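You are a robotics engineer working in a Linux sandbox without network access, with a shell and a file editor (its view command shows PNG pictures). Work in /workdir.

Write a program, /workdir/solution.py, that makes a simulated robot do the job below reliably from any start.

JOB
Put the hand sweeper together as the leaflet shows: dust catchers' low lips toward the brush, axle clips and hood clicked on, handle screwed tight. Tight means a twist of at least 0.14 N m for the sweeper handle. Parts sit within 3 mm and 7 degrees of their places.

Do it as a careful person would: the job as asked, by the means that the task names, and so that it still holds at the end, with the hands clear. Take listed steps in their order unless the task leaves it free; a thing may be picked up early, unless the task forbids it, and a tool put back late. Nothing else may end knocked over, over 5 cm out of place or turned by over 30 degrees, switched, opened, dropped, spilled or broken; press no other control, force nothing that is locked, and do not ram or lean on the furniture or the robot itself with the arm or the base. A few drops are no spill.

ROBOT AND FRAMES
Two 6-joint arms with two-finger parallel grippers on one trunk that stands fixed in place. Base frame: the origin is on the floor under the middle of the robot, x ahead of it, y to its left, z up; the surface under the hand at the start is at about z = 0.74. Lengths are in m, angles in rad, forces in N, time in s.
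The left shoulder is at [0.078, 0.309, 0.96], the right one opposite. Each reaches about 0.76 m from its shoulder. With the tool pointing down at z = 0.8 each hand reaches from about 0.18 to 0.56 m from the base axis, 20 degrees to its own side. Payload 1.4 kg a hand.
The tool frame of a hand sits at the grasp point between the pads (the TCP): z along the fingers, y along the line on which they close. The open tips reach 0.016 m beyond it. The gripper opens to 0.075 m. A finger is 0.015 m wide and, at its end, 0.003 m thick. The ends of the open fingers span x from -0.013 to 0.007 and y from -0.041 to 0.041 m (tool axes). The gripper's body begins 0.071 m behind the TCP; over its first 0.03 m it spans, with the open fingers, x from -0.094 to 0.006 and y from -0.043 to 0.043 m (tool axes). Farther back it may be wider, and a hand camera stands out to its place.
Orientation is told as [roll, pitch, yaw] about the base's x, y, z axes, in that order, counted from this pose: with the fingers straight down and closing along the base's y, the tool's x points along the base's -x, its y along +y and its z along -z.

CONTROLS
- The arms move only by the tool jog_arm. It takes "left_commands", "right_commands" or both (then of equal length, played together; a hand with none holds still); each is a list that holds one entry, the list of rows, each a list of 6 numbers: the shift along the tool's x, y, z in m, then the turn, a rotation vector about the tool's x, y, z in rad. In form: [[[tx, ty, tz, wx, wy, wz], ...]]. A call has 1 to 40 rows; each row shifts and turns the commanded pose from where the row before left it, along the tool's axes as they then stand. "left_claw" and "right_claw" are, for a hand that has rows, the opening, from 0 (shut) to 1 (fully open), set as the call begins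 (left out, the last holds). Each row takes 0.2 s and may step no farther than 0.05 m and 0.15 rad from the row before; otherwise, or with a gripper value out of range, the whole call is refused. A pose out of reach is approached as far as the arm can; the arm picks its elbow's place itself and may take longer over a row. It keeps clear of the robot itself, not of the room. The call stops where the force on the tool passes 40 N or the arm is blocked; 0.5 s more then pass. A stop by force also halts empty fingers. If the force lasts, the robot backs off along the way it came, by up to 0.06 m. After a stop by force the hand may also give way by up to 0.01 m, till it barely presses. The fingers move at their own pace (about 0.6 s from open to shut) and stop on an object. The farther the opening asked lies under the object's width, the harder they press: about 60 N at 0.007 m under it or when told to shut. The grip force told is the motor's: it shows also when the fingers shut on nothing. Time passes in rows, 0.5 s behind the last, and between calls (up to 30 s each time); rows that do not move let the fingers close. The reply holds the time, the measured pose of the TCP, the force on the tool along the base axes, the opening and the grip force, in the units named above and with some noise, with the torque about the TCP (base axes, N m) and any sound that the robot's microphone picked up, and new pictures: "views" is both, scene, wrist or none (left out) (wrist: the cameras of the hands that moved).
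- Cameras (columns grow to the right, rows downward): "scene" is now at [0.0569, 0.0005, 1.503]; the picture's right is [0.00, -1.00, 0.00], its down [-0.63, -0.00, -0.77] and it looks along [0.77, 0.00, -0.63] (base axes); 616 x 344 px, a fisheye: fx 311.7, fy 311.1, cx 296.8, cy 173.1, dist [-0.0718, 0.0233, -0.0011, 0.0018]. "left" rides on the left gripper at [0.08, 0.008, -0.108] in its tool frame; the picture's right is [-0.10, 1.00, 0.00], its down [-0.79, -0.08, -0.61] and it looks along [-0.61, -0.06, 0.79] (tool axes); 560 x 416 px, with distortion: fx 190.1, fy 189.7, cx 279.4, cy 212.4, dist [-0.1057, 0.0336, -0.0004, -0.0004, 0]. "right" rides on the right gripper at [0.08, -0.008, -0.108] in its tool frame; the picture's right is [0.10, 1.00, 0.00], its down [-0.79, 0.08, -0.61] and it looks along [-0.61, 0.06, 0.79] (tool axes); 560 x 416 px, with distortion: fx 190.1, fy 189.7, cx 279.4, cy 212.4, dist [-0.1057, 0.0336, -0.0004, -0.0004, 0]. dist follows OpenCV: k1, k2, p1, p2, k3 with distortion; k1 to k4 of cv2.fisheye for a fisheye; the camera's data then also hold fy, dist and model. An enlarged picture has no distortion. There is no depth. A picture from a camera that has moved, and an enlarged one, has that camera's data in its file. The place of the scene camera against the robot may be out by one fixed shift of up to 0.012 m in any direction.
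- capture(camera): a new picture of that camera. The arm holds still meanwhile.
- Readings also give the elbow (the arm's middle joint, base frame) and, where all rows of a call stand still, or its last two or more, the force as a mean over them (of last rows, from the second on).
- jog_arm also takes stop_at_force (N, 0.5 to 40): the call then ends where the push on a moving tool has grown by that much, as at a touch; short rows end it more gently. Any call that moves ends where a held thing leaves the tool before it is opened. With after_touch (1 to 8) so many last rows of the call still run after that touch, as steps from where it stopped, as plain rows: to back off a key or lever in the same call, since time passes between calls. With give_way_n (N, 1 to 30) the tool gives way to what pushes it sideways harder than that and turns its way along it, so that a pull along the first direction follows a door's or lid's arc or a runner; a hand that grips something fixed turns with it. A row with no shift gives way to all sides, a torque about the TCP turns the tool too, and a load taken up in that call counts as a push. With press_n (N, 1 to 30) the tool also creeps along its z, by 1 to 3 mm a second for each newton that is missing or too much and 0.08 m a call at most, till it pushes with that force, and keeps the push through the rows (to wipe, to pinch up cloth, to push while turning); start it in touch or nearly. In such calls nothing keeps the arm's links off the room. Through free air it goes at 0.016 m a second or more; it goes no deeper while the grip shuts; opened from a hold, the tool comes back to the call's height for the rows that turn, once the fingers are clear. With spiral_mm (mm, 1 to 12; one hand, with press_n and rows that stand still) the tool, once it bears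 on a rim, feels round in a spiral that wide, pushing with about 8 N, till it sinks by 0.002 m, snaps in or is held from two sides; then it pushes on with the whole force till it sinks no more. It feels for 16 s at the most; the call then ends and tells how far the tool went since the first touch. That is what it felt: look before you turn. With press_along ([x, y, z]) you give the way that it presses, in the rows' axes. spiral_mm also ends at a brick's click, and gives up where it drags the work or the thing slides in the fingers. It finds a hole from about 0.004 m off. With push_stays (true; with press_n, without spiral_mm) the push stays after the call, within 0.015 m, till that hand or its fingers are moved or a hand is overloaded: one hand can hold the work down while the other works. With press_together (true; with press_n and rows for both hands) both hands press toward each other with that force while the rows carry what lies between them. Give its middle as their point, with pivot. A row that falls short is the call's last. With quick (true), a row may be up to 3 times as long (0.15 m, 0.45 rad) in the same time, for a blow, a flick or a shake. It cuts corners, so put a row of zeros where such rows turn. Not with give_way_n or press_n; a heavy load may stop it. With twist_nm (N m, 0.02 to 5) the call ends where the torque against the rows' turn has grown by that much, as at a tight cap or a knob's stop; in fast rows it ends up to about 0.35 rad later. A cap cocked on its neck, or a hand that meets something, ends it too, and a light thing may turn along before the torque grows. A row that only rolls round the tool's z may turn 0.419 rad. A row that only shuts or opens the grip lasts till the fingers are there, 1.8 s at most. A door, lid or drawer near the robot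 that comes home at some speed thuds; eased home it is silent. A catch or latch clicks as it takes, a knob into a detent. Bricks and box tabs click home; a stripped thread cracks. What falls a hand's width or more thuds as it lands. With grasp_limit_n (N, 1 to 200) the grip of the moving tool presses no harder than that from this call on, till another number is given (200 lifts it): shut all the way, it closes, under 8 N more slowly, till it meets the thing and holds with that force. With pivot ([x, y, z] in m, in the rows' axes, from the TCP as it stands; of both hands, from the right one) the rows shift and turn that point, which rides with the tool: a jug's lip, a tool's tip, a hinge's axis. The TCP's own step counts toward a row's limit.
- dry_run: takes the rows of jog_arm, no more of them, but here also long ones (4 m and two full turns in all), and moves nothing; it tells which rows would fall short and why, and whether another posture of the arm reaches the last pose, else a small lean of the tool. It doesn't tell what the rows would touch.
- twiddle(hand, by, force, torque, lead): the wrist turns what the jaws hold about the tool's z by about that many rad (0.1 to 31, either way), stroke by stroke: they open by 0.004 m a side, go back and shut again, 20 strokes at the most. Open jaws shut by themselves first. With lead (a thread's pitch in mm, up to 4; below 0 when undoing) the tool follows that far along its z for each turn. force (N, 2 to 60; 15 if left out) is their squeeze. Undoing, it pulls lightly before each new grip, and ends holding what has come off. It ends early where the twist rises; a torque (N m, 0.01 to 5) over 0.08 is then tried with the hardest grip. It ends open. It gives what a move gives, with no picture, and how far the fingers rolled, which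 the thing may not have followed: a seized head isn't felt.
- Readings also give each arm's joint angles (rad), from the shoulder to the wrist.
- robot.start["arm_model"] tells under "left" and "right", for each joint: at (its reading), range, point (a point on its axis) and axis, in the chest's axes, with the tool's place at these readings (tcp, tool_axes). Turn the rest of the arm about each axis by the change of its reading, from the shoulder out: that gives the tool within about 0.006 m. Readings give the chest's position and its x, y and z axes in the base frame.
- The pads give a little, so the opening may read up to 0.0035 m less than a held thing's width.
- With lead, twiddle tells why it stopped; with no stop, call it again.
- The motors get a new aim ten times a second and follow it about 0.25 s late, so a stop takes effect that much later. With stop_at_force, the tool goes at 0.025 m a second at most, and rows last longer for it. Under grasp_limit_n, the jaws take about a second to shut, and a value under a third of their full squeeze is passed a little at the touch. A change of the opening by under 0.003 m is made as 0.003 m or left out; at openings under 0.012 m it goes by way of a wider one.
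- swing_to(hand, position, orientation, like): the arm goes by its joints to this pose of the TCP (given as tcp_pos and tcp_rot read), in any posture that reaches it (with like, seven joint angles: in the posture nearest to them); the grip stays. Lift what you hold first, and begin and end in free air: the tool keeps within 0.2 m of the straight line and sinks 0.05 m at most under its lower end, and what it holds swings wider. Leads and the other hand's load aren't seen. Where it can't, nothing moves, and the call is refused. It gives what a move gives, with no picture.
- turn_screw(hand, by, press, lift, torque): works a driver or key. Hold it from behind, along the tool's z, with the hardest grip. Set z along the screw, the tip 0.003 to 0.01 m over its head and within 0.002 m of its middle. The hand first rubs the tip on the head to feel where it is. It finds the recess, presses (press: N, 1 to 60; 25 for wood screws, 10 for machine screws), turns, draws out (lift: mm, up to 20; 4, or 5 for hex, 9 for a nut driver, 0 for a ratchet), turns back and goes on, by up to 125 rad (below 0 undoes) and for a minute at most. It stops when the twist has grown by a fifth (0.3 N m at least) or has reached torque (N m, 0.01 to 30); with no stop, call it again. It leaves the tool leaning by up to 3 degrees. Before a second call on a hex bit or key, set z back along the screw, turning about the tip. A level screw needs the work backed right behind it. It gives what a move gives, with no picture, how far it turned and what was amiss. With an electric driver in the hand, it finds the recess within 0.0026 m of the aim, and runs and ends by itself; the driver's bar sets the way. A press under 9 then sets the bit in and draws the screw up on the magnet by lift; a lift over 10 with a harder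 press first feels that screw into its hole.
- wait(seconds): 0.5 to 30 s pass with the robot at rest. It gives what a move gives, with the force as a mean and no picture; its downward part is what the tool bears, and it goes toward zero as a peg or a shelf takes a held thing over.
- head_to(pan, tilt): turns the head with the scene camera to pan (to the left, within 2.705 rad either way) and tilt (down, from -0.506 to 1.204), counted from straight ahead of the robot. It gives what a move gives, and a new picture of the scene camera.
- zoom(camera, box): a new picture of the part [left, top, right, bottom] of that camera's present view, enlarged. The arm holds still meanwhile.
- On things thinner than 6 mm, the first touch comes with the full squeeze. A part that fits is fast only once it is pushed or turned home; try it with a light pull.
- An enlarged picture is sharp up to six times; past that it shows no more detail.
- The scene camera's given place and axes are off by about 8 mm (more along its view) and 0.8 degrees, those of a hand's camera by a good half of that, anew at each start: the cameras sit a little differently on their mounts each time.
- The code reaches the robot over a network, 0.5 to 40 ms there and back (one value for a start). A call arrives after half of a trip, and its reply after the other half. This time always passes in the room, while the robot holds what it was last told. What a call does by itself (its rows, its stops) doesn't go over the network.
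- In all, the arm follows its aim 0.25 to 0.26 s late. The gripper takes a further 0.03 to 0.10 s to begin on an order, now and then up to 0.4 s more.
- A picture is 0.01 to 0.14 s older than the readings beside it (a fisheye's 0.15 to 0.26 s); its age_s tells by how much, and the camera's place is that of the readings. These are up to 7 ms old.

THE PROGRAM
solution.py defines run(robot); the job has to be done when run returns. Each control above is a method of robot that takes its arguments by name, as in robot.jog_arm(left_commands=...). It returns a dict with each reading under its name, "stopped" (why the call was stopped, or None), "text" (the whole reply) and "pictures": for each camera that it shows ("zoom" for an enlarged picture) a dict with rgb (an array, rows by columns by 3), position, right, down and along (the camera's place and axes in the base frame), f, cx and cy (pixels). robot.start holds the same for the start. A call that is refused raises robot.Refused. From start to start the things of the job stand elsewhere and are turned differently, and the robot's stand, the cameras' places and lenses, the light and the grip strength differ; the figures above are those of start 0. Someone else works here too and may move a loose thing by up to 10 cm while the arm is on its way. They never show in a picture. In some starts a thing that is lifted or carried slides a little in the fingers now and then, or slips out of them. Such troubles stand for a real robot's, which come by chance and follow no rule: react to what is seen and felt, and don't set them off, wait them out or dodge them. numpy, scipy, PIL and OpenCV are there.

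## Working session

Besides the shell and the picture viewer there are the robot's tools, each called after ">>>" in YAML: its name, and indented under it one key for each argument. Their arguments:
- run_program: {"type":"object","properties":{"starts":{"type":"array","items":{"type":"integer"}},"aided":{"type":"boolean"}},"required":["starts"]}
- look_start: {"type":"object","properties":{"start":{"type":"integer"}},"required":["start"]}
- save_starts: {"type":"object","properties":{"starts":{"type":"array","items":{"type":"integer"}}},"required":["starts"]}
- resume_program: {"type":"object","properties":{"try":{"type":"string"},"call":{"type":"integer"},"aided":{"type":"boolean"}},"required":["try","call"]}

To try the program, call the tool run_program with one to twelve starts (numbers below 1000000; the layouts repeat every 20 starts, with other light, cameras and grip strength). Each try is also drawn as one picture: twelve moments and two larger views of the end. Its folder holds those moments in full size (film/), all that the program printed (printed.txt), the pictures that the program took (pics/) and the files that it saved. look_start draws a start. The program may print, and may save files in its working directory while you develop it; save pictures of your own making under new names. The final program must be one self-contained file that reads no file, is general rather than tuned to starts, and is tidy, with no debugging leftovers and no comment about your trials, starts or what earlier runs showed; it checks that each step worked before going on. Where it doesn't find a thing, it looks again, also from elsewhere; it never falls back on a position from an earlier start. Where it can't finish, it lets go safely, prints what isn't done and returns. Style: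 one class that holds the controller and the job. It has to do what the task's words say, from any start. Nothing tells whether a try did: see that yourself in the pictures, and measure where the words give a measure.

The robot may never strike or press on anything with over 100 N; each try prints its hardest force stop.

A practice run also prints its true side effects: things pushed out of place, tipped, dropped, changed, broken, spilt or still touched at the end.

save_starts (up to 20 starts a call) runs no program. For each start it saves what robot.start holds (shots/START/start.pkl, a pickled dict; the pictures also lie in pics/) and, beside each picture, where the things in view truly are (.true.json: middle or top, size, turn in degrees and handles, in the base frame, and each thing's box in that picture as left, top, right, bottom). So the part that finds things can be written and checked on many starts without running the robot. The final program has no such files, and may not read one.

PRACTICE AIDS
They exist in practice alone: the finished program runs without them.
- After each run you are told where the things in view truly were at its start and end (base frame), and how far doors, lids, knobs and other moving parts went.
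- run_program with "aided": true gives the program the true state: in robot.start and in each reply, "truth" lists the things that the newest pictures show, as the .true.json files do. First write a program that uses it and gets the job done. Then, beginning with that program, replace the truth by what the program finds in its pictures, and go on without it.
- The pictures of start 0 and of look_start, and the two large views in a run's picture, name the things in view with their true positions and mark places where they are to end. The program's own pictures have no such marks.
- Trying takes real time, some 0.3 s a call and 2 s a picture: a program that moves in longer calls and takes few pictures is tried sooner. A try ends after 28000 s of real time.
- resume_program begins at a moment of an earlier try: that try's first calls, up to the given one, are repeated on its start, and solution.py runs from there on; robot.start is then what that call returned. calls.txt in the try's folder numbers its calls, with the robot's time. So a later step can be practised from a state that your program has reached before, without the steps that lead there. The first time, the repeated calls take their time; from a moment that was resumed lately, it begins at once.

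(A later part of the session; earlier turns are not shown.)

```bash
cd /workdir; cat src/b_model.py
```

```text
def clearance(bodies, points, radii, far=12.0):
    """The least room between balls and (shape, pose) bodies, told up to far."""
    least, radii = far, np.broadcast_to(radii, len(points))
    for form, place in bodies:
        local, reach = carry(inverse(place), points), far + radii[:, None]
        near = np.flatnonzero(((local > form.low.min(0) - reach) & (local < form.high.max(0) + reach)).all(1))
        local = local[near]
        outside = np.maximum(form.low - local[:, None], local[:, None] - form.high).clip(0)
        apart = np.linalg.norm(outside, axis=2)
        point, solid = np.nonzero(apart < reach[near])
        if len(point):
            planes = form.planes[solid]
            depth = (np.einsum('pkc,pc->pk', planes[:, :, :3], local[point]) - planes[:, :, 3]).max(1)
            room = np.where(depth > 0, np.maximum(depth, apart[point, solid]), depth)
            least = min(least, float((room - radii[near[point]]).min()))
    return least


# ---------------------------------------------------------------- the kit (mm)
# The board's axes are the working frame: x away from the robot, y to its left, z up from its top.

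SIDES = (1, -1)
ORIGIN = (0, 0, 0)
BOARD_HALF = np.array([160, 410])
TABLE_TOP = -9
NEST = (40, 0, 0)
AXLE_HEIGHT = 20.5
WHEEL_STANDS = [(-110.5, y, AXLE_HEIGHT) for y in (90, 30, -30, -90)]
ROLLER_STAND = (-120.5, -265.3, 20.2)
COMB_STANDS = [(-55.1, -265.4, 2), (-15.1, -265.4, 2)]
HANDLE_STAND = (125, -365, 4)
SEARCHED = (200, 500)  # Loose parts are looked for this far from the middle of the board.


def board_shape():
    solids = [box((-160, 160), (-410, 410), (TABLE_TOP, 0), WOOD),
              box((-159, 159), (-409, 409), (-40, -0.5), WOOD, drawn=False),
              box((-260, 420), (-600, 700), (-40, TABLE_TOP), TABLE, drawn=False),
              box((-68, -2.2), around(-265.4, 85.2), (0, 9.7), WOOD),
              box(around(HANDLE_STAND[0], 20.1), around(HANDLE_STAND[1], 20.1), (0, 15.7), WOOD)]
    cradles = [(stand, 7.5, 13.6) for stand in WHEEL_STANDS] + [(ROLLER_STAND, 76, 82.2)]
    for s in SIDES:
        for t in SIDES:
            solids += [box((NEST[0] + t * 76.9, NEST[0] + t * 86.3), (s * 85.3, s * 106.7), (0, 9.7), WOOD),
                       box((NEST[0] + t * 51.4, NEST[0] + t * 72.8), (s * 110.7, s * 120.2), (0, 9.7), WOOD),
                       box(around(60 + t * 25, 11.7), (-245 + s * 45.4, -245 + s * 66), (0, 7.3), WOOD)]
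        for (x, y, _), inner, outer in cradles:
            ys = (y + s * inner, y + s * outer)
            solids.append(box(around(x, 9.7), ys, (0, 17.5), WOOD))
            solids += [box((x + t * 4.5, x + t * 9.7), ys, (17.5, 22.6), WOOD) for t in SIDES]
    return shape(solids)


def frame_shape():
    solids = []
    for s in SIDES:
        solids += [box((s * 72.1, s * 76), (-110, 110), (0, 28), GREY),
                   box((s * 30, s * 72.1), (-76, 76), (0, 4), GREY),
                   box((-72.1, 72.1), (s * 107, s * 110), (0, 28), GREY)]
        for ys, notches in (((s * 76, s * 86.1), (-36, 0, 36)), ((s * 102, s * 107), (-36, 36))):
            solids.append(box((-72.1, 72.1), ys, (0, 17.7), GREY))
            starts = [(-72.1, -72.1)] + [(x + 3.4, x + 5) for x in notches]
            ends = [(x - 3.4, x - 5) for x in notches] + [(72.1, 72.1)]
            for (a, a_top), (b, b_top) in zip(starts, ends):
                solids.append(prism([(a, 17.7), (b, 17.7), (b, 26), (b_top, 28), (a_top, 28), (a, 26)], ys, GREY))
        for t in SIDES:
            peg, ys = (t * 58, s * 81, 0), (s * 71, s * 76)
            solids += [rod(2, peg, (28, 31.8), 2.4, GREY, 12), rod(2, peg, (31.8, 34.6), (2.4, 1.2), GREY, 12),
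                       box(around(t * 25, 4.55), ys, (0, 16), GREY)]
            cheek = ((4.55, 16), (1.8, 16), (1.8, 26), (2.9, 28), (4.55, 28))
            solids += [prism([(t * 25 + u * x, z) for x, z in cheek], ys, GREY) for u in SIDES]
    return shape(solids)


def wheel_shape():
    return shape([rod(1, ORIGIN, (-4, 4), 20, BLACK), rod(1, ORIGIN, (-6.6, 6.6), 14.6, WHITE),
                  rod(1, ORIGIN, (-12.3, 12.3), 3, STEEL, 12)]
                 + [rod(1, ORIGIN, (s * 4, s * 6), (20, 18), BLACK) for s in SIDES])


def roller_shape():
    return shape([rod(1, ORIGIN, (-50, 50), 18.5, BLACK, rims=(False, False)),
                  rod(1, ORIGIN, (-68, 68), 8.1, YELLOW), rod(1, ORIGIN, (-74.9, 74.9), 7.3, BLACK),
                  rod(1, ORIGIN, (-83.6, 83.6), 3, STEEL, 12)]
                 + [rod(1, ORIGIN, (s * 68, s * 69.7), (8.1, 7.35), YELLOW) for s in SIDES]
                 + [rod(1, ORIGIN, (s * 83.6, s * 84.8), (3, 2), STEEL, 12) for s in SIDES])


def clip_shape():
    return shape([box((-68.1, 68.1), (-4.9, 4.9), (0, 5.8), YELLOW),
                  box((-15.8, 15.8), (-2.7, 2.7), (5.8, 24.6), YELLOW)]
                 + [box(around(x, 2.3), (-4, 4), (-3, 0), YELLOW) for x in (-36, 0, 36)]
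                 + [rod(2, (s * 58, 0, 0), (-0.02, 5.82), 2.8, BLACK, 12) for s in SIDES])


def comb_shape():
    return shape([box((-1.45, 1.45), (-75.5, 75.5), (8, 17.9), BLUE),
                  box((-1.45, 1.45), (-15.8, 15.8), (17.9, 35.9), BLUE),
                  box((-1, 1), (-70, 70), (0, 8), UNKNOWN, drawn=False)]
                 + [box((-1.45, 1.45), (s * 70, s * 75.4), (0, 8), BLUE) for s in SIDES])


def catcher_shape():
    """Its low lip is at +x."""
    return shape([box((-20.35, 20.35), (-74.9, 74.9), (0, 2), WHITE),
                  box((-20.35, -18), (-74.9, 74.9), (2, 22), WHITE),
                  box((18, 20.35), (-74.9, 74.9), (2, 6.7), WHITE),
                  box((-17.4, 12), (-2.3, 2.3), (2, 45.9), WHITE)]
                 + [box((-18, 18), (s * 72.6, s * 74.9), (2, 22), WHITE) for s in SIDES])


def hood_shape():
    rings = [[(x, y, z), (-x, y, z), (-x, -y, z), (x, -y, z)] for x, y, z in ((79.4, 113.9, 0.5), (78.4, 112.3, 36.8))]
    return shape([loft(*rings, RED), rod(2, ORIGIN, (36.8, 56.5), 13.8, BLACK, rims=(True, False)),
                  rod(2, ORIGIN, (56.5, 56.6), 13.8, STEEL), rod(2, ORIGIN, (56.6, 56.65), 7.2, BLACK)])


def handle_shape():
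    """From the tip of its thread upward."""
    profile = [((0, 2), (3.3, 4.8), BLACK, (True, False)), ((2, 12), 4.8, BLACK, (False, False)),
               ((12, 23), 11, STEEL, (True, False)), ((23, 27.5), (11, 8), STEEL, (False, False)),
               ((27.5, 53), 8, STEEL, (False, False)), ((53, 56), (12.2, 13.2), BLACK, (True, False)),
               ((56, 128), 13.2, BLACK, (False, False)), ((128, 133), (13.2, 9.6), BLACK, (False, True))]
    return shape([rod(2, ORIGIN, ends, radii, paint, rims=rims) for ends, radii, paint, rims in profile])


# ---------------------------------------------------------------- hands and arms

DOWN = np.diag([-1.0, 1.0, -1.0])
PAD = np.array([-2.0, 0.0, 10.0])  # The middle of the pads, in the tool's axes.
FINGER_FRONT = 6.5
FINGER_CUTS = np.array([(16, -6.8, 2.45), (-11.5, -26.5, 7.35), (-38, -43, 18.4), (-60, -93, 27.4)])  # z, back, thick
FRICTION = np.array([7.5, 11.0, 8.5, 6.5, 5.5, 5.0]) / 1000  # How far each joint trails its aim.
BACKLASH = 0.004
STIFFNESS = np.array([80.0, 80.0, 80.0, 10.0, 10.0, 10.0])  # N m per rad
JOINT_LOW = np.array([-2.5, -1.5, 0.2, -1.27, -1.5, -2.04])
JOINT_HIGH = np.array([2.5, 2.0, 2.75, 1.76, 1.5, 2.04])


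@functools.lru_cache(maxsize=64)
def hand_shape(opening):
    solids = [box((-94, 10), (-46, 46), (-101, -62), UNKNOWN, drawn=False),
              rod(2, (-44.5, 0, 0), (-270, -101), 42, UNKNOWN, 12, drawn=False),
              box((-15, 85), (-14, 14), (-142, -116), UNKNOWN, drawn=False),
              box((72, 110), (-24, 24), (-138, -109), UNKNOWN, drawn=False)]
    for s in SIDES:
        inner = s * (opening / 2 + 0.23)
        rings = [[(FINGER_FRONT, inner, z), (FINGER_FRONT, inner + s * thick, z),
                  (back, inner + s * thick, z), (back, inner, z)] for z, back, thick in FINGER_CUTS]
        solids += [loft(a, b, BLACK) for a, b in zip(rings, rings[1:])]
        solids.append(box((-94, 10), (inner - s * 3, inner + s * 28), (-72, -52), UNKNOWN, drawn=False))
    return shape(solids)


@functools.lru_cache(maxsize=None)
def hand_balls(opening):
    """Centres and radii of balls that cover the hand, in the tool's axes."""
    balls = [(86, y, -116, 15) for y in (-14, -5, 5, 14)] + [(x, 0, -122, 12) for x in range(0, 80, 15)]
    balls += [(-44.5, 0, -125, 46), (-44.5, 0, -166, 68), (-44.5, 0, -215, 50), (-44.5, 0, -260, 44)]
    balls += [(x, y, z, 11) for x in np.linspace(-87, 0, 7) for y in np.linspace(-38, 38, 6) for z in (-72, -95)]
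    for z in (16, 14, 11, 8, 4, 0, -5, -11, -18, -25, -32, -39, -46, -53, -60, -68):
        back, thick = (np.interp(-z, -FINGER_CUTS[:, 0], FINGER_CUTS[:, k]) for k in (1, 2))
        balls += [(x, s * (opening / 2 + out), z, max(-z - 5, 0) / 15) for s in SIDES for out in (0, thick)
                  for x in np.linspace(back, FINGER_FRONT, 4 + int(-back / 12))]
    balls = np.array(balls, float)
    return balls[:, :3], balls[:, 3]


TIPS = hand_balls(0)[0][:, 2] > 5
JAW_PLAY = 13  # The fingers open this much wider than a part.


def first_joint(side):
    return np.array([60.0, 300.0 if side == 'left' else -300.0, 960.0])


def joints_of(side, tool):
    """The six joint angles for a tool pose in the base frame, and how far the arm stretches for it."""
    x, y, z = tool[:3, :3].T
    wrist = tool[:3, 3] - 166.1 * z - 44.5 * x - first_joint(side)
    swing = math.atan2(wrist[1], wrist[0])
    out = np.array([math.cos(swing), math.sin(swing), 0])
    pitch = math.atan2(z @ out, z[2]) % math.tau
    far, high = wrist @ out - 20 - 74 * math.sin(pitch), wrist[2] - 74 * math.cos(pitch)
    stretch = math.hypot(far, high)
    elbow = math.acos(max(-1, min(0.975, (stretch ** 2 - 264 ** 2 - 252.2 ** 2) / (2 * 264 * 252.2))))
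    shoulder = math.atan2(far, high) - math.atan2(252.2 * math.sin(elbow), 264 + 252.2 * math.cos(elbow))
    hinge = Z * math.sin(pitch) - out * math.cos(pitch)
    aside = math.asin(max(-1, min(1, z[1] * out[0] - z[0] * out[1])))
    return np.array([swing, shoulder, elbow, pitch - shoulder - elbow, aside,
                     math.atan2(-y @ hinge, -x @ hinge)]), stretch


def tool_of(side, joints):
    a = np.degrees(joints)
    links = ((first_joint(side), Z), (20 * X, Y), (264 * Z, Y), (252.2 * Z, Y), (74 * Z, -X), (166.1 * Z, -Z))
    turns = turn([axis * angle for (_, axis), angle in zip(links, a)])
    tool = np.eye(4)
    for (offset, _), axes in zip(links, turns):
        tool = tool @ pose(offset, axes)
    return tool @ pose(44.5 * X)


def trunk_room(side, joints):
    """How near the hand's camera and body come to the space that the robot keeps clear round its trunk."""
    centres = carry(tool_of(side, joints), [(87, 0, -117), (-49, 0, -78)])
    beyond = np.c_[centres[:, 0], np.abs(centres[:, 1]), centres[:, 2]] - (159, 276, 853)
    return (np.linalg.norm(beyond.clip(0), axis=1) - (17, 70)).min()


def give(side, joints, point, push):
    """How far the aim must lie beyond the springy joints for a point of the tool to push upward (N)."""
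    tool = tool_of(side, joints) @ pose(point)
    rates = np.array([gap(tool, tool_of(side, joints + nudge) @ pose(point)) for nudge in np.eye(6) * 1e-5]) * 1e5
    return push * rates[:, 2] / 1000 / STIFFNESS


# ---------------------------------------------------------------- kinds of parts

PITCHES = (-20, -10, 0, 10, 20, 30, 40, 48)
FIRST_TURN = 30  # The handle is turned this far into its thread before it is let go.
HALF_TURN = pose(axes=turn(180 * Z))


def grasps(deepest, closing, approach, width, final=False, cost=0.0, pitches=PITCHES, liked=15, leeway=25):
    """Ways to hold a part, each a tool pose in its axes, with the fingertips reaching as far as deepest."""
    found = []
    for y in (closing, -closing):
        for pitch in pitches:
            axes = np.array([np.cross(y, approach), y, approach]).T @ turn(-pitch * Y)
            beyond = max((np.array([x, 0, FINGER_CUTS[0, 0]]) - PAD) @ axes.T @ approach
                         for x in (FINGER_FRONT, FINGER_CUTS[0, 1]))
            found.append(SimpleNamespace(tool=pose(deepest - axes @ PAD - beyond * approach, axes), width=width,
                                         way=approach, final=final, onward=[],
                                         cost=cost + ((pitch - liked) / leeway) ** 2))
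    return found


def altered(thing, **changes):
    return SimpleNamespace(**{**vars(thing), **changes})


def eased(form, holds):
    """Holds on the ends of a tab, each moved up the tab till the open fingers clear the bar under it."""
    for hold in holds:
        centres, radii = hand_balls(round(hold.width + JAW_PLAY))
        for up in range(6):
            tool = shifted(hold.tool, up * Z)
            room = clearance([(form, pose())], carry(tool, centres), radii, 3)
            if room == 3:
                break
        if room > 1.5:
            yield altered(hold, tool=tool, cost=hold.cost + up / 4 + 3 * (3 - room))


def kind(name, form, paints, lies, holds, goals, period=180, spin=None, lean=(3, 3), entry=10, drop=0,
         down=4.3, clicks=False, leaning=(), flat=(), weight=0.0):
    """A kind of part.

    lies are its resting poses on a flat top, period the yaw after which it looks the same, and spin the axis
    that it is round about. goals are its places in the frame. It first meets the frame at entry above them,
    counts as in once the arm reads less than down, and is let go at drop above them. Only final holds can put it
    there. It may tilt by lean from lies, also stand as in leaning, and be laid down as in flat.
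    """
    flat, leaning = list(flat or lies[:1]), list(leaning)
    twins = [pose(axes=turn(yaw * Z) @ turn(roll * Y)) for yaw in range(0, 360, 15 if spin == 2 else period)
             for roll in ((0, -15, 15, -30, 30) if spin == 1 else (0,))]
    return SimpleNamespace(**locals())


def lying(height, axis=Z, angle=0):
    return pose((0, 0, height), turn(axis * angle))


WHEEL = kind('wheel', wheel_shape(), [BLACK, GREY], [lying(20), lying(11.5, X, 70), lying(11.5, X, -70)],
             grasps((0, 0, 5), Y, -Z, 13.2, final=True, pitches=(0, 10, 20, 30))
             + [hold for s in SIDES for hold in grasps((0, s * 6, 0), X, s * Y, 40, cost=2)],
             [pose((x, y, AXLE_HEIGHT)) for y in (94, -94) for x in (36, -36)],
             spin=1, entry=28, drop=3.5, down=9)
ROLLER = kind('brush roller', roller_shape(), [BLACK, GREY], [lying(18.5)],
              grasps((0, 0, -8), X, -Z, 37, final=True, liked=10),
              [pose((0, 0, AXLE_HEIGHT))], spin=1, entry=15, weight=0.3)
ON_ITS_SIDE = [lying(5.2, X, 96.5), lying(5.2, X, -96.5)]
CLIP = kind('axle clip', clip_shape(), [YELLOW], ON_ITS_SIDE + [lying(7.3)],
            grasps((0, 0, 9), Y, -Z, 5.4, final=True, liked=10, leeway=13)
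            + [hold for s in SIDES for x in (-58, -48, 48, 58) for hold in grasps((x, s * 3.4, 2.9), Z, s * Y, 5.8)]
            + [hold for roll, z in ((0, 10), (50, 12), (-50, 12), (90, 15), (-90, 15), (110, 16), (-110, 16))
               for hold in eased(clip_shape(), grasps((0, 2.2 * np.sign(roll), z), X, turn(roll * X) @ -Z, 31.6,
                                                      cost=2 + (z > 15), pitches=PITCHES + (43, 46, 50, 53, 56)))],
            [pose((0, y, 28)) for y in (81, -81)], lean=(14, 3), entry=10, clicks=True,
            leaning=[lying(5, X, roll) for roll in (62, -62)], flat=ON_ITS_SIDE + [lying(3)])
CATCHER = kind('dust catcher', catcher_shape(), [WHITE], [lying(0)],
               grasps((-2.7, 0, 29), Y, -Z, 4.6, final=True)
               + grasps((-2.7, 0, 29), X, -Z, 29.4, final=True, cost=3),
               [pose((51, 0, 4), turn(180 * Z)), pose((-51, 0, 4))], period=360, lean=(3, 12), entry=31, down=6)
ON_ITS_FACE = [shifted(lying(1.5, Y, s * 90), -s * 18 * X) for s in SIDES]
COMB = kind('brush comb', comb_shape(), [BLUE], ON_ITS_FACE + [lying(0)],
            grasps((0, 0, 21), Y, -Z, 31.6, final=True) + grasps((0, 0, 21), X, -Z, 2.9, final=True, cost=3)
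            + [hold for s in SIDES for y in (-50, 50) for hold in grasps((s * 1.7, y, 9), Z, s * X, 17.9, cost=3)]
            + [hold for s in SIDES for hold in eased(comb_shape(), grasps((s * 1.7, 0, 27), Y, s * X, 31.6, cost=2))],
            [pose((x, 0, 16)) for x in (25, -25)], entry=18, drop=1.5, down=5.3, flat=ON_ITS_FACE)
HOOD = kind('hood', hood_shape(), [RED], [lying(0)],
            [hold for yaw in range(0, 180, 30) for hold in
             grasps((0, 0, 39), turn(yaw * Z) @ Y, -Z, 28, final=True, cost=min(yaw, 180 - yaw) / 30,
                    liked=10, leeway=9)],
            [pose((0, 0, 22))], entry=10, clicks=True, weight=2.1)
HANDLE = kind('handle', handle_shape(), [BLACK, GREY, WHITE], [lying(11, Y, 86)],
              [SimpleNamespace(tool=pose(72 * Z, axes) @ pose((5, 0, -2)), width=26.8, way=axes[:, 2], final=True,
                               onward=[pose(axes=turn(-FIRST_TURN * Z))], cost=((tilt - 55) / 20) ** 2)
               for tilt in (45, 55, 65) for axes in [turn(-tilt * Y) @ DOWN]]
              + [hold for way in (X, Y, -X)
                 for hold in grasps(10 * way + 108 * Z, np.cross(Z, way), way, 26.8, cost=2)],
              [pose((0, 0, 65.8))], period=360, spin=2, entry=13, drop=7.3, down=10, leaning=[lying(0)], weight=0.45)
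LEAFLET = (WHEEL, ROLLER, CLIP, CATCHER, COMB, HOOD, HANDLE)


def pushed(form, place, touch, step):
    """The pose of a body on a flat top after a point of it has been pushed along by a small step."""
    middle = carry(place, form.middle)
    spread = np.linalg.norm((carry(place, form.dots) - middle)[:, :2], axis=1).mean()
    lever = np.cross(Z, touch - middle) / spread
    slide = np.linalg.solve(np.eye(3) + np.outer(lever, lever), step)
    return shifted(turned(place, Z * math.degrees(lever @ slide / spread), middle), slide)


def upright(sort, place, up=Z):
    """The same pose of a round part, rolled so that its z is as near to up as can be."""
    if sort.spin != 1 or abs(place[:3, 1] @ up) > 0.99:
        return place
    y = place[:3, 1]
    x = unit(np.cross(y, up))
    return pose(place[:3, 3], np.array([x, y, np.cross(x, y)]).T)
```

```bash
cd /workdir; cat src/a_geom.py; echo -----; cat dev/harness.py; echo -----; cat dev/t4.py; echo -----; cat dev/t1.py; echo ----; cat dev/lost.py; echo ---; cat dev/off.py; cat dev/sub.py
```

```text
"""Puts a hand sweeper together from its kit with two camera-guided arms.

The kit and the hands are modelled as convex solids whose edges are fitted to the cameras' pictures. That tells
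where the parts lie, how the hands hold them, and where the hands truly are. Lengths are in mm, joint angles in
rad, all other angles in degrees, and poses are 4 x 4 matrices.
"""
import collections
import contextlib
import functools
import itertools
import math
from types import SimpleNamespace

import cv2
import numpy as np
from scipy.spatial.transform import Rotation

X, Y, Z = np.eye(3)


# ---------------------------------------------------------------- rigid motions

def turn(vector):
    """Rotation matrix of a rotation vector given in degrees."""
    return Rotation.from_rotvec(np.array(vector, float), degrees=True).as_matrix()


def turn_of(matrix):
    """Rotation vector, in degrees, of a rotation matrix or a pose."""
    return Rotation.from_matrix(matrix[:3, :3]).as_rotvec(degrees=True)


def pose(place=(0, 0, 0), axes=np.eye(3)):
    result = np.eye(4)
    result[:3, :3], result[:3, 3] = axes, place
    return result


def inverse(a):
    return pose(-a[:3, :3].T @ a[:3, 3], a[:3, :3].T)


def carry(a, points):
    return np.asarray(points, float) @ a[:3, :3].T + a[:3, 3]


def shifted(a, shift):
    return pose(a[:3, 3] + shift, a[:3, :3])


def turned(a, vector, about=None):
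    """Pose a, turned by a rotation vector about a point (its own origin if none)."""
    about = a[:3, 3] if about is None else np.asarray(about, float)
    return pose(about, turn(vector)) @ pose(-about) @ a


def screw(six):
    return pose(six[:3], turn(six[3:]))


def screw_of(a):
    return np.r_[a[:3, 3], turn_of(a)]


def gap(a, b):
    """Shift and turn, along the common axes, that take pose a to pose b."""
    return np.r_[b[:3, 3] - a[:3, 3], turn_of(b[:3, :3] @ a[:3, :3].T)]


def unit(v):
    v = np.asarray(v, float)
    return v / (np.linalg.norm(v, axis=-1, keepdims=True) + 1e-12)


def norm(v):
    return float(np.linalg.norm(v))


# ---------------------------------------------------------------- shapes

WOOD, GREY, YELLOW, BLUE, WHITE, RED, BLACK, STEEL, TABLE, UNKNOWN = range(10)
PAINTS = np.array([[170, 140, 100], [98, 103, 112], [210, 175, 45], [55, 92, 145],
                   [180, 180, 176], [170, 50, 50], [36, 36, 38], [135, 135, 135],
                   [105, 125, 145], [90, 90, 90]], float)
VIVID = (YELLOW, BLUE)
# How the paints look, in light and in shade, once the board is brought to its own colour.
PALETTE = [(WOOD, (170, 140, 100)), (WOOD, (90, 70, 48)), (WHITE, (110, 113, 92)), (WHITE, (190, 195, 160)),
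           (YELLOW, (85, 58, 12)), (YELLOW, (200, 158, 50)), (YELLOW, (225, 183, 90)), (RED, (90, 28, 14)),
           (RED, (170, 75, 60)), (RED, (205, 135, 122)), (TABLE, (134, 152, 143)), (TABLE, (80, 94, 92)),
           (BLUE, (35, 42, 60)), (BLUE, (55, 85, 115)), (BLUE, (86, 116, 152)), (BLACK, (30, 26, 22)),
           (BLACK, (42, 42, 36)), (GREY, (88, 90, 86))]


def loft(lower, upper, paint, round_=False, drawn=True):
    """A convex solid between two rings of points. Only drawn solids give edges to fit."""
    lower, upper = np.array(lower, float), np.array(upper, float)
    count = len(lower)
    corners = np.r_[lower, upper]
    low2, up2 = np.roll(lower, -1, 0), np.roll(upper, -1, 0)
    normals = unit(np.r_[np.cross(up2 - lower, upper - low2),
                         [np.cross(lower, low2).sum(0), np.cross(upper, up2).sum(0)]])
    anchors = np.r_[(lower + low2 + upper + up2) / 4, [lower.mean(0), upper.mean(0)]]
    normals *= np.sign(((anchors - corners.mean(0)) * normals).sum(1))[:, None]
    sides = normals[:count]
    caps = [np.tile(normals[count + i], (count, 1)) for i in (0, 1)]
    edges = np.concatenate([np.stack([lower, low2, sides, caps[0]], 1),
                            np.stack([upper, up2, sides, caps[1]], 1),
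                            np.stack([lower, upper, sides, np.roll(sides, 1, 0)], 1)])
    smooth = np.r_[np.zeros(2 * count, bool), np.full(count, round_)]
    keep = slice(None) if drawn else slice(0)
    return SimpleNamespace(planes=np.c_[normals, (normals * anchors).sum(1)], corners=corners,
                           edges=edges[keep], smooth=smooth[keep], paint=paint)


def box(xs, ys, zs, paint, drawn=True):
    ring = [(xs[0], ys[0]), (xs[1], ys[0]), (xs[1], ys[1]), (xs[0], ys[1])]
    return loft(*[[(x, y, z) for x, y in ring] for z in zs], paint, drawn=drawn)


def prism(outline, ys, paint):
    """An outline of (x, z) points, drawn out along y."""
    return loft(*[[(x, y, z) for x, z in outline] for y in ys], paint)


def rod(axis, through, ends, radii, paint, sides=24, drawn=True, rims=(True, True)):
    """A cylinder or cone along axis 0, 1 or 2. rims tells which of its ends show as edges."""
    angles = (np.arange(sides) + 0.5) * 2 * np.pi / sides
    rings = [np.roll(np.c_[np.full(sides, end), r * np.cos(angles), r * np.sin(angles)], axis, 1)
             + through for end, r in zip(ends, np.broadcast_to(radii, 2))]
    solid = loft(*rings, paint, round_=True)
    keep = np.repeat([*rims, True], sides) & drawn
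    solid.edges, solid.smooth = solid.edges[keep], solid.smooth[keep]
    return solid


def around(middle, half):
    return middle - half, middle + half


def shape(solids):
    """Solids packed into arrays for ray casting."""
    most = max(len(s.planes) for s in solids)
    dots = np.concatenate([np.linspace(a, b, int(norm(b - a) / 10) + 2) for s in solids for a, b in s.edges[:, :2]]
                          + [s.corners for s in solids])
    return SimpleNamespace(
        dots=dots[np.unique(np.rint(dots / 3), axis=0, return_index=True)[1]],
        planes=np.array([np.r_[s.planes, np.tile(s.planes[-1], (most - len(s.planes), 1))]
                         for s in solids], np.float32),
        low=np.array([s.corners.min(0) for s in solids], np.float32),
        high=np.array([s.corners.max(0) for s in solids], np.float32),
        middle=(dots.min(0) + dots.max(0)) / 2, hulls=[s.corners for s in solids],
        edges=np.concatenate([s.edges for s in solids]),
        smooth=np.concatenate([s.smooth for s in solids]),
        paints=np.array([s.paint for s in solids]))


def cast(bodies, origin, rays):
    """Depth, surface normal, paint and body number where rays first meet (shape, pose) bodies."""
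    depth, normal = np.full(len(rays), 1e5), np.tile(Z, (len(rays), 1))
    paint, owner = np.full(len(rays), TABLE), np.full(len(rays), -1)
    for number, (form, place) in enumerate(bodies):
        start = carry(inverse(place), origin).astype(np.float32)
        ways = (rays @ place[:3, :3] + 1e-9).astype(np.float32)
        a, b = (form.low.min(0) - start) / ways, (form.high.max(0) - start) / ways
        near = np.flatnonzero(np.minimum(a, b).max(1).clip(0) <= np.maximum(a, b).min(1))
        enter, leave = np.float32(0), np.float32(1e5)
        for k in range(3):
            a = (form.low[:, k] - start[k]) / ways[near, k, None]
            b = (form.high[:, k] - start[k]) / ways[near, k, None]
            enter, leave = np.maximum(enter, np.minimum(a, b)), np.minimum(leave, np.maximum(a, b))
        ray, solid = np.nonzero(enter <= leave)
        ray = near[ray]
        slope = np.einsum('pkc,pc->pk', form.planes[solid, :, :3], ways[ray])
        reach = (form.planes[:, :, 3] - form.planes[:, :, :3] @ start)[solid] / (slope + 1e-12)
        entries = np.where(slope < 0, reach, -1e9)
        face, first = entries.argmax(1), entries.max(1)
        hit = (first <= np.where(slope >= 0, reach, 1e9).min(1)) & (first > 0) & (first < depth[ray])
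        order = np.flatnonzero(hit)
        order = order[np.argsort(-first[order])]
        ray, solid = ray[order], solid[order]
        depth[ray], paint[ray], owner[ray] = first[order], form.paints[solid], number
        normal[ray] = form.planes[solid, face[order], :3] @ place[:3, :3].T
    return depth, normal, paint, owner


-----


# ================= development harness
import os, pickle, sys, time
np.set_printoptions(precision=2, suppress=True, linewidth=200)
KINDS = {k.name: k for k in (WHEEL, ROLLER, CLIP, CATCHER, COMB, HOOD, HANDLE)}


def draw(view, bodies, others=(), sc=1, spacing=4, im=None, col=(0, 255, 0)):
    if im is None:
        im = (255 * (view.rgb / 255) ** .7).astype(np.uint8)
        im = np.ascontiguousarray(cv2.resize(im, None, fx=sc, fy=sc, interpolation=cv2.INTER_CUBIC)[:, :, ::-1])
    if bodies:
        s = edge_samples(view, bodies, list(others), spacing, most=6000)
        for u in s.pixels: cv2.circle(im, tuple(((u + .5) * sc * 16 - 8).astype(int)), 8, col, -1, cv2.LINE_8, 4)
    return im


class Counted:
    KNOWN = None
    def __init__(s, robot, n=0):
        s._r, s.n, s.start, s.Refused, s.t, s.trace = robot, n, robot.start, robot.Refused, 0, []
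        s.truth = robot.start.get('truth')
    def __getattr__(s, name):
        def call(**kw):
            s.n += 1
            r = getattr(s._r, name)(**kw)
            s.t = r.get('time_s', s.t)
            s.truth = r.get('truth') or s.truth
            s.last = r
            odd = {k: v for k, v in r.items() if v and k not in ('text', 'pictures', 'truth', 'time_s') and not k.startswith(('left_', 'right_', 'chest', 'head')) and 'joints allow' not in k and not k.startswith(('stops so', 'stopped in'))}; odd.pop('stops so far', 0)
            extra = [l for l in r.get('text', '').split('\n') if l.strip() and not l.startswith(('left', 'right', 'chest', 'head', 'time_s', 'heard'))]
            extra = [l for l in extra if not l.startswith(('mean', 'stopped', 'stops so'))]; extra = [l for l in extra if 'stops so far' not in l]
            if extra and name not in ('zoom', 'capture', 'head_to'): print(f'      #{s.n} {name} TEXT', extra, file=LOG)
            if odd: print(f'      #{s.n} {name}', odd, file=LOG)
            return r
        return call


class Saver(pickle.Pickler):
    def persistent_id(s, o):
        for k in KINDS.values():
            if o is k: return ('kind', k.name)
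            if o is k.form: return ('form', k.name)
            if type(o) is SimpleNamespace and hasattr(o, 'way') and any(h is o for h in k.holds):
                for i, h in enumerate(k.holds):
                    if h is o: return ('hold', k.name, i)
            if type(o) is np.ndarray and o.shape == (4, 4):
                for i, g in enumerate(k.goals):
                    if g is o: return ('goal', k.name, i)


class Loader(pickle.Unpickler):
    def persistent_load(s, p):
        k = KINDS[p[1]]
        return k if p[0] == 'kind' else k.form if p[0] == 'form' else k.holds[p[2]] if p[0] == 'hold' else k.goals[p[2]]


def eul(T): return np.r_[T[:3, 3], Rotation.from_matrix(T[:3, :3]).as_euler('xyz', degrees=True)]


class GiveUp(Exception): pass


class Dev(SweeperJob):
    pending = None
    def __init__(s, robot, resume=None):
        os.makedirs('ov', exist_ok=True); os.makedirs('ck', exist_ok=True)
        if resume:
            s.__dict__.update(Loader(open(resume, 'rb')).load())
            s.ground.form, s.frame.form = board_shape(), frame_shape()
            for a in s.arms: a.__dict__.setdefault('push', 0); a.__dict__.setdefault('unsure', False); a.__dict__.setdefault('unseen', 0); a.__dict__.setdefault('astray', False)
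            for p in s.parts: p.failed = collections.Counter(); p.__dict__.setdefault('awkward', False); p.__dict__.setdefault('drags', 0)
            for a in s.arms:
                a.__dict__.setdefault('play', 0)
                if hasattr(a, 'hold'): a.hold.__dict__.setdefault('onward', [])
            s.robot = Counted(robot, int(os.path.basename(resume)[:-4]))
        else:
            super().__init__(Counted(robot))
            for a in s.arms: a.lens.rgb = None
    def say(s, *a): print(f'#{s.robot.n} t{s.robot.t:.0f}', *a, file=LOG, flush=True)
    def checkpoint(s, tag=''):
        s.flush()
        Saver(open(f'ck/{s.robot.n}.pkl', 'wb')).dump({k: v for k, v in s.__dict__.items() if k not in ('robot', 'pending')})
        s.say('== checkpoint', tag)
    def flush(s):
        if s.pending:
            n, v = s.pending; s.pending = None
            B = s.bodies(); H = s.hands()
            im = draw(v, B[:2], B[2:] + H, sc=1.3, spacing=7)
            im = draw(v, B[2:], B[:2] + H, sc=1.3, im=im, col=(255, 0, 255))
            im = draw(v, H, B, sc=1.3, im=im, col=(255, 255, 0), spacing=7)
            cv2.putText(im, str(n), (4, 18), 0, .6, (255, 255, 255), 2)
            cv2.imwrite(f'ov/{n:04d}.jpg', im, [1, 88])
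            pickle.dump(dict(view=SimpleNamespace(**{**vars(v), 'hidden_by': [], 'rgb': cv2.imencode('.jpg', v.rgb.astype(np.uint8), [1, 97])[1]}), hands=[(a.opening, s.where(a)) for a in s.arms], frame=s.frame.pose,
                             parts=[(p.kind.name, p.pose) for p in s.parts]), open(f'ov/{n:04d}.pkl', 'wb'))
    def picture(s, *a, **k):
        if sys._getframe(1).f_code.co_name == 'look' and len(a) == 1: return super().picture(*a, **k)
        s.flush(); v = super().picture(*a, **k); s.pending = (s.robot.n, v); return v
    def send(s, arm, aims, opening=None, **k):
        s.flush()
        try: super().send(arm, aims, opening, **k)
        finally:
            s.robot.trace.append((s.robot.n, arm.side, len(aims), arm.goal, arm.joints, arm.lead, arm.lags, joints_of(arm.side, arm.aim)[0], arm.force, arm.opening, s.robot.last.get(arm.side + '_wrist_torque')))
            if VERBOSE > 1: s.say('   send', arm.side, len(aims), 'op', round(arm.opening, 1), 'miss', gap(tool_of(arm.side, arm.goal), tool_of(arm.side, arm.joints)), 'F', arm.force)
    def find_mount(s, arm):
        super().find_mount(arm); s.pending = None
        s.say('mount', arm.side, FITS[-1], screw_of(inverse(arm.told_mount) @ arm.mount))
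    def look(s, arm, *a, **k):
        FITS.clear(); b = s.where(arm); v = super().look(arm, *a, **k)
        if VERBOSE: s.say(' look' if v.sure else ' look UNSURE', arm.side, FITS, 'at', s.where(arm)[:3, 3], 'surprise', gap(b, s.where(arm)))
        return v
    def refit(s, view, part, *a):
        FITS.clear(); b = part.pose; r = super().refit(view, part, *a)
        if VERBOSE: s.say('  refit', part.kind.name, FITS, eul(part.pose), 'by', gap(b, part.pose))
        return r
    def find_again(s, view, part):
        FITS.clear(); b = part.pose
        try: super().find_again(view, part)
        finally: s.say('  find', part.kind.name, FITS, None if part.pose is None else eul(part.pose))
    def refit_frame(s, view):
        super().refit_frame(view)
        if VERBOSE: s.say('  frame', eul(s.frame.pose))
    def refit_load(s, view, arm, *a):
        FITS.clear(); b = arm.load.pose; r = super().refit_load(view, arm, *a)
        if VERBOSE: s.say('  load', FITS, 'in frame', eul(inverse(s.frame.pose) @ arm.load.pose), 'by', gap(b, arm.load.pose), 'op', round(arm.opening, 1))
        return r
    def pick(s, arm, part, hold):
        s.say('PICK', arm.side, part.kind.name, eul(part.pose), 'tool', eul(part.pose @ hold.tool @ pose(axes=DOWN))[3:])
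        return super().pick(arm, part, hold)
    def drag(s, arm, part, hold, place):
        s.say('PULL', arm.side, part.kind.name, eul(part.pose), 'tool', eul(part.pose @ hold.tool @ pose(axes=DOWN)), hold.stroke, 'to', eul(place))
        return super().drag(arm, part, hold, place)
    def let_go(s, arm, *a):
        if arm.load: s.say(' LET GO at', eul(inverse(s.frame.pose) @ arm.load.pose), 'F', arm.force)
        super().let_go(arm, *a)
    def plan(s, part, goal):
        t = time.process_time(); r = super().plan(part, goal)
        s.say('plan', part.kind.name, r and (round(r.cost, 1), r.first.arm.side, r.then, eul(r.place)), 'cpu', round(time.process_time() - t, 1)); return r
    def recover(s):
        s.flush(); s.checkpoint('recover'); super().recover()
    def insist(s, step, *d):
        def logged(*d):
            try: return step(*d)
            except Setback as e:
                s.say('SETBACK', e); s.setbacks = getattr(s, 'setbacks', 0) + 1
                if s.setbacks > MAXSET: raise GiveUp()
                raise
        super().insist(logged, *d); s.checkpoint(d[0].name if d and hasattr(d[0], 'name') else '')
    def spot_missing(s, views):
        lost = [p for p in s.parts if p.pose is None]; FITS.clear(); super().spot_missing(views)
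        s.say('spotted', [(p.kind.name, None if p.pose is None else eul(p.pose)) for p in lost])
    def swing(s, arm, tool, yaws, pace):
        super().swing(arm, tool, yaws, pace); s.say(' swing', arm.side, yaws[0], yaws[-1], 'twist', arm.twist, 'F', arm.force, 'op', round(arm.opening, 1), s.robot.last[arm.side + '_finger_force'])
    def press(s, arm):
        s.say(' PRESS from', eul(inverse(s.frame.pose) @ arm.load.pose)); n = len(s.robot.trace)
        try: return super().press(arm)
        finally: s.say(' pressed', [t[8].round().tolist() for t in s.robot.trace[n:]], eul(inverse(s.frame.pose) @ arm.load.pose))
    def glide(s, arm, place):
        super().glide(arm, place); s.gl.append(gap(place, arm.load.pose)[:3].round(1).tolist())
    def fit_in(s, arm, place):
        s.gl = []; b = gap(place, arm.load.pose)
        r = super().fit_in(arm, place)
        s.say(' SUNK' if r else ' CAUGHT', arm.load.kind.name, arm.side[0], round(math.degrees(math.acos(-s.where(arm)[2, 2]))), 'from', b.round(1), 'to', gap(place, arm.load.pose).round(1), 'push', arm.push, s.gl)
        return r
    def check_seat(s, arm, part):
        try: super().check_seat(arm, part)
        finally: s.say('  seat', part.kind.name, FITS[-2:])
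    def grip(s, arm, part, hold, place):
        s.say(' GRIP miss', screw_of(inverse(place @ hold.tool) @ s.where(arm))); super().grip(arm, part, hold, place)
    def guarded(s, f):
        import traceback
        try: f()
        except GiveUp: print('gave up')
        except Exception: traceback.print_exc(file=LOG); print('CRASH', traceback.format_exc().split('\n')[-2][:150])
        s.finish()
    def finish(s):
        s.flush(); pickle.dump(s.robot.trace, open('trace.pkl', 'wb'))
        s.say('cpu', round(time.process_time()), 'offsets', [np.degrees(a.offsets) for a in s.arms], 'board', eul(s.board), 'lags', [(a.lags * 1e3).round().tolist() for a in s.arms])


FITS = []
LOG = open('log.txt', 'a')
VERBOSE = 1
MAXSET = 6
_wide = wide_fit
_fp = fit_part
def fit_part(view, kind, place, *a):
    f = _fp(view, kind, place, *a)
    if sys._getframe(1).f_code.co_name == 'hand_over': print('      handover fit', round(f.share, 2), f.count, screw_of(inverse(place) @ f.pose), file=LOG)
    return f
def wide_fit(*a, **k):
    f = _wide(*a, **k); FITS.append((round(float(f.share), 2), f.count)); return f
-----

# drop injection: each kind is dropped once, right after its first lift
class Drop(Dev):
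    dropped = ()
    def pick(s, arm, part, hold):
        if part.kind.name in s.dropped: return super().pick(arm, part, hold)
        s.say('PICK (to drop)', arm.side, part.kind.name)
        s.close_in(arm, part, hold); s.grip(arm, part, hold, part.pose); s.dropped += (part.kind.name,)
        s.shift(arm, 30 * Z)
        s.set_jaws(arm, hold.width + 3.5, 2); s.set_jaws(arm, 0)
        s.say('DROPPED', part.kind.name, 'opening', round(arm.opening, 1))
        raise Setback('dropped')
    def tell(s, name):
        t = s.robot.truth
        try: s.say('TRUTH', [(np.round(np.array(t['centre']) * 1000 - s.board[:3, 3]).tolist(), t['yaw'], t['tilt']) for t in (t['things'] if isinstance(t, dict) else t) if name.split()[-1] in t['name']])
        except Exception as e: s.say('TRUTH?', e)
    def search(s):
        lost = [p.kind.name for p in s.parts if p.pose is None]
        try: super().search()
        finally:
            for name in set(lost): s.tell(name)
def run(robot):
    j = Drop(robot); out = []
    def f():
        j.insist(j.get_ready)
        for sort, goals in ((WHEEL, WHEEL.goals[:1]), (ROLLER, ROLLER.goals), (CATCHER, CATCHER.goals[:1]), (COMB, COMB.goals[:1]), (HOOD, HOOD.goals), (HANDLE, HANDLE.goals)):
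            j.setbacks = 2
            try:
                j.insist(j.step, sort, goals[0]); out.append(sort.name + ' ok')
            except (GiveUp, Setback) as e:
                out.append(sort.name + ' FAILED'); j.say('FAILED', sort.name)
                for p in j.parts:
                    if p.pose is None: p.pose = pose((2000, 2000, 0)); p.goal = pose()
                for a in j.arms:
                    if a.load:
                        try: j.set_down(a)
                        except Setback: j.let_go(a, 20)
                    j.park(a)
                if sort is HOOD: break
    def step(sort, goal):
        if not hasattr(j, 'one') or j.parts[j.one].kind is not sort:
            j.one = next(i for i, p in enumerate(j.parts) if p.kind is sort and (p.pose is None or p.pose[0, 3] > -100 or sort is not CATCHER))
        part = j.parts[j.one]; hidden = [p for p in j.parts if p.kind is sort and p is not part]
        j.__class__.only = id(part)
        return j.advance(sort, goal)
    _plan = Drop.plan
    Drop.plan = lambda s, part, goal: _plan(s, part, goal) if id(part) == Drop.only else None
    Drop.step = lambda s, sort, goal: step(sort, goal)
    j.guarded(f); print(out)
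-----
def run(robot):
    j=Dev(robot);j.guarded(j.run)
----
# spot each dropped part in the first head views after its drop
exec(open('/workdir/dev/off.py').read())
import re
want=sys.argv[1].split(',');batch=sys.argv[2] if len(sys.argv)>2 else '049';ims=[]
for run in sorted(glob.glob(f'runs/{batch}_start*')):
    done=set()
    for l in open(run+'/log.txt'):
        m=re.match(r"#(\d+) t\d+ spotted \[\('([a-z ]+)'",l)
        if m and int(m[1])>12 and m[2].split()[-1] in want and m[2] not in done:
            done.add(m[2]);n=int(m[1]);sort=KINDS[m[2]];best=None;t=time.time()
            for k in (n-1,n):
                v=load_view(run[5:],k)
                B=v.bodies
                if 'None' not in l:
                    P=[T for kk,T in v.parts if kk==m[2] and T is not None];e=np.array(eval(re.search(r'array\((\[.*?\])\)',l)[1]))
                    B=[b for b in B if not(b[0] is sort.form and norm(b[1][:3,3]-e[:3])<.1)]
                f=spot(v,sort,B)
                if f and(not best or f.worth>best[0].worth):best=f,v,B
            print(run[-2:],m[2],n,best and (round(best[0].share,2),best[0].count,eul(best[0].pose).round()),round(time.time()-t),flush=True)
            if best:ims.append(matched(best[1],sort.form,best[0].pose,best[2],f'/tmp/l{len(ims):02d}.jpg',(240,240),30))
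open('/tmp/l.txt','w').write(' '.join(ims))
---
# offline access to the job: exec this, then j=job('runs/..../ck/N.pkl')
import glob,os,sys,json
os.chdir('/tmp')
for f in sorted(glob.glob('/workdir/src/*.py'))+['/workdir/dev/harness.py']:exec(open(f).read())
os.chdir('/workdir');LOG=sys.stdout
def job(ck):
    os.chdir('/tmp');j=Dev(SimpleNamespace(start={},Refused=Exception),'/workdir/'+ck);os.chdir('/workdir');return j
def load_pic(f):
    from PIL import Image
    p=json.load(open(f[:-4]+'.json'));p['rgb']=np.array(Image.open(f).convert('RGB'));return p
def true_board(s):
    s%=20
    return np.array([422 if s in(3,10,12,13,15,17,19) else 522 if s in(2,18) else 472,98 if s in(7,10,11,13,15,16,19) else 148,749.])
def load_view(run,n):
    d=pickle.load(open(f'/workdir/runs/{run}/ov/{n:04d}.pkl','rb'))
    if 'view' in d:
        v=d['view'];v.rgb=cv2.imdecode(v.rgb,1).astype(np.float32)
    else:
        k=sorted(glob.glob(f'/workdir/runs/{run}/ov/*.pkl')).index(f'/workdir/runs/{run}/ov/{n:04d}.pkl')
        f=[f for f in sorted(glob.glob(f'/workdir/runs/{run}/pics/*.png')) if int(os.path.basename(f)[:3]) not in(0,3,8,10)][k]
        v=view_of(load_pic(f));v.pose=d['pose']
    v.hidden_by=[(hand_shape(round(o,1)),T) for o,T in d['hands']]
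    v.bodies=[(board_shape(),pose()),(frame_shape(),d['frame'])]+[(KINDS[k].form,T) for k,T in d['parts'] if T is not None]
    v.parts=d['parts'];v.tools=[T for o,T in d['hands']]
    return v
def matched(v,form,T,B,name,size=(600,600),pad=15):
    s=edge_samples(v,[(form,T)],B+v.hidden_by,4.0);o,st=edge_candidates(v,s,3)
    ok=((np.abs(o)<1.2)&(st>0.3)).any(1)
    px=pixels_of(v,carry(T,form.dots));lo=np.maximum(px.min(0)-pad,0).astype(int);hi=np.minimum(px.max(0)+pad,v.size).astype(int)
    sc=min(size[0]/(hi-lo)[0],size[1]/(hi-lo)[1])
    im=draw(v,[],sc=sc)
    for u,k,w in zip(s.pixels,ok,s.weight):cv2.circle(im,tuple(((u+.5)*sc*16-8).astype(int)),int(8+20*w),(0,200,0) if k else (0,0,255),-1,cv2.LINE_AA,4)
    cv2.imwrite(name,im[int(lo[1]*sc):int(hi[1]*sc),int(lo[0]*sc):int(hi[0]*sc)]);return name
def hcat(files,out='/tmp/m.jpg'):
    ims=[cv2.imread(f) for f in files];h=max(i.shape[0] for i in ims)
    cv2.imwrite(out,np.hstack([np.pad(i,((0,h-i.shape[0]),(0,4),(0,0))) for i in ims]))
def sub(f,a,b,n=1):
    f={'a':'src/a_geom.py','b':'src/b_model.py','c':'src/c_vision.py','d':'src/d_job.py','h':'dev/harness.py'}.get(f,f)
    f='/workdir/'+f;s=open(f).read();assert a in s,(f,a);assert n==0 or s.count(a)==1,('many',f,a);open(f,'w').write(s.replace(a,b))
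def cut(f,a,b,new=''):
    f='/workdir/'+{'a':'src/a_geom.py','b':'src/b_model.py','c':'src/c_vision.py','d':'src/d_job.py','h':'dev/harness.py'}.get(f,f)
    s=open(f).read();i=s.index(a);j=s.index(b,i) if b else len(s);open(f,'w').write(s[:i]+new+s[j:])
```

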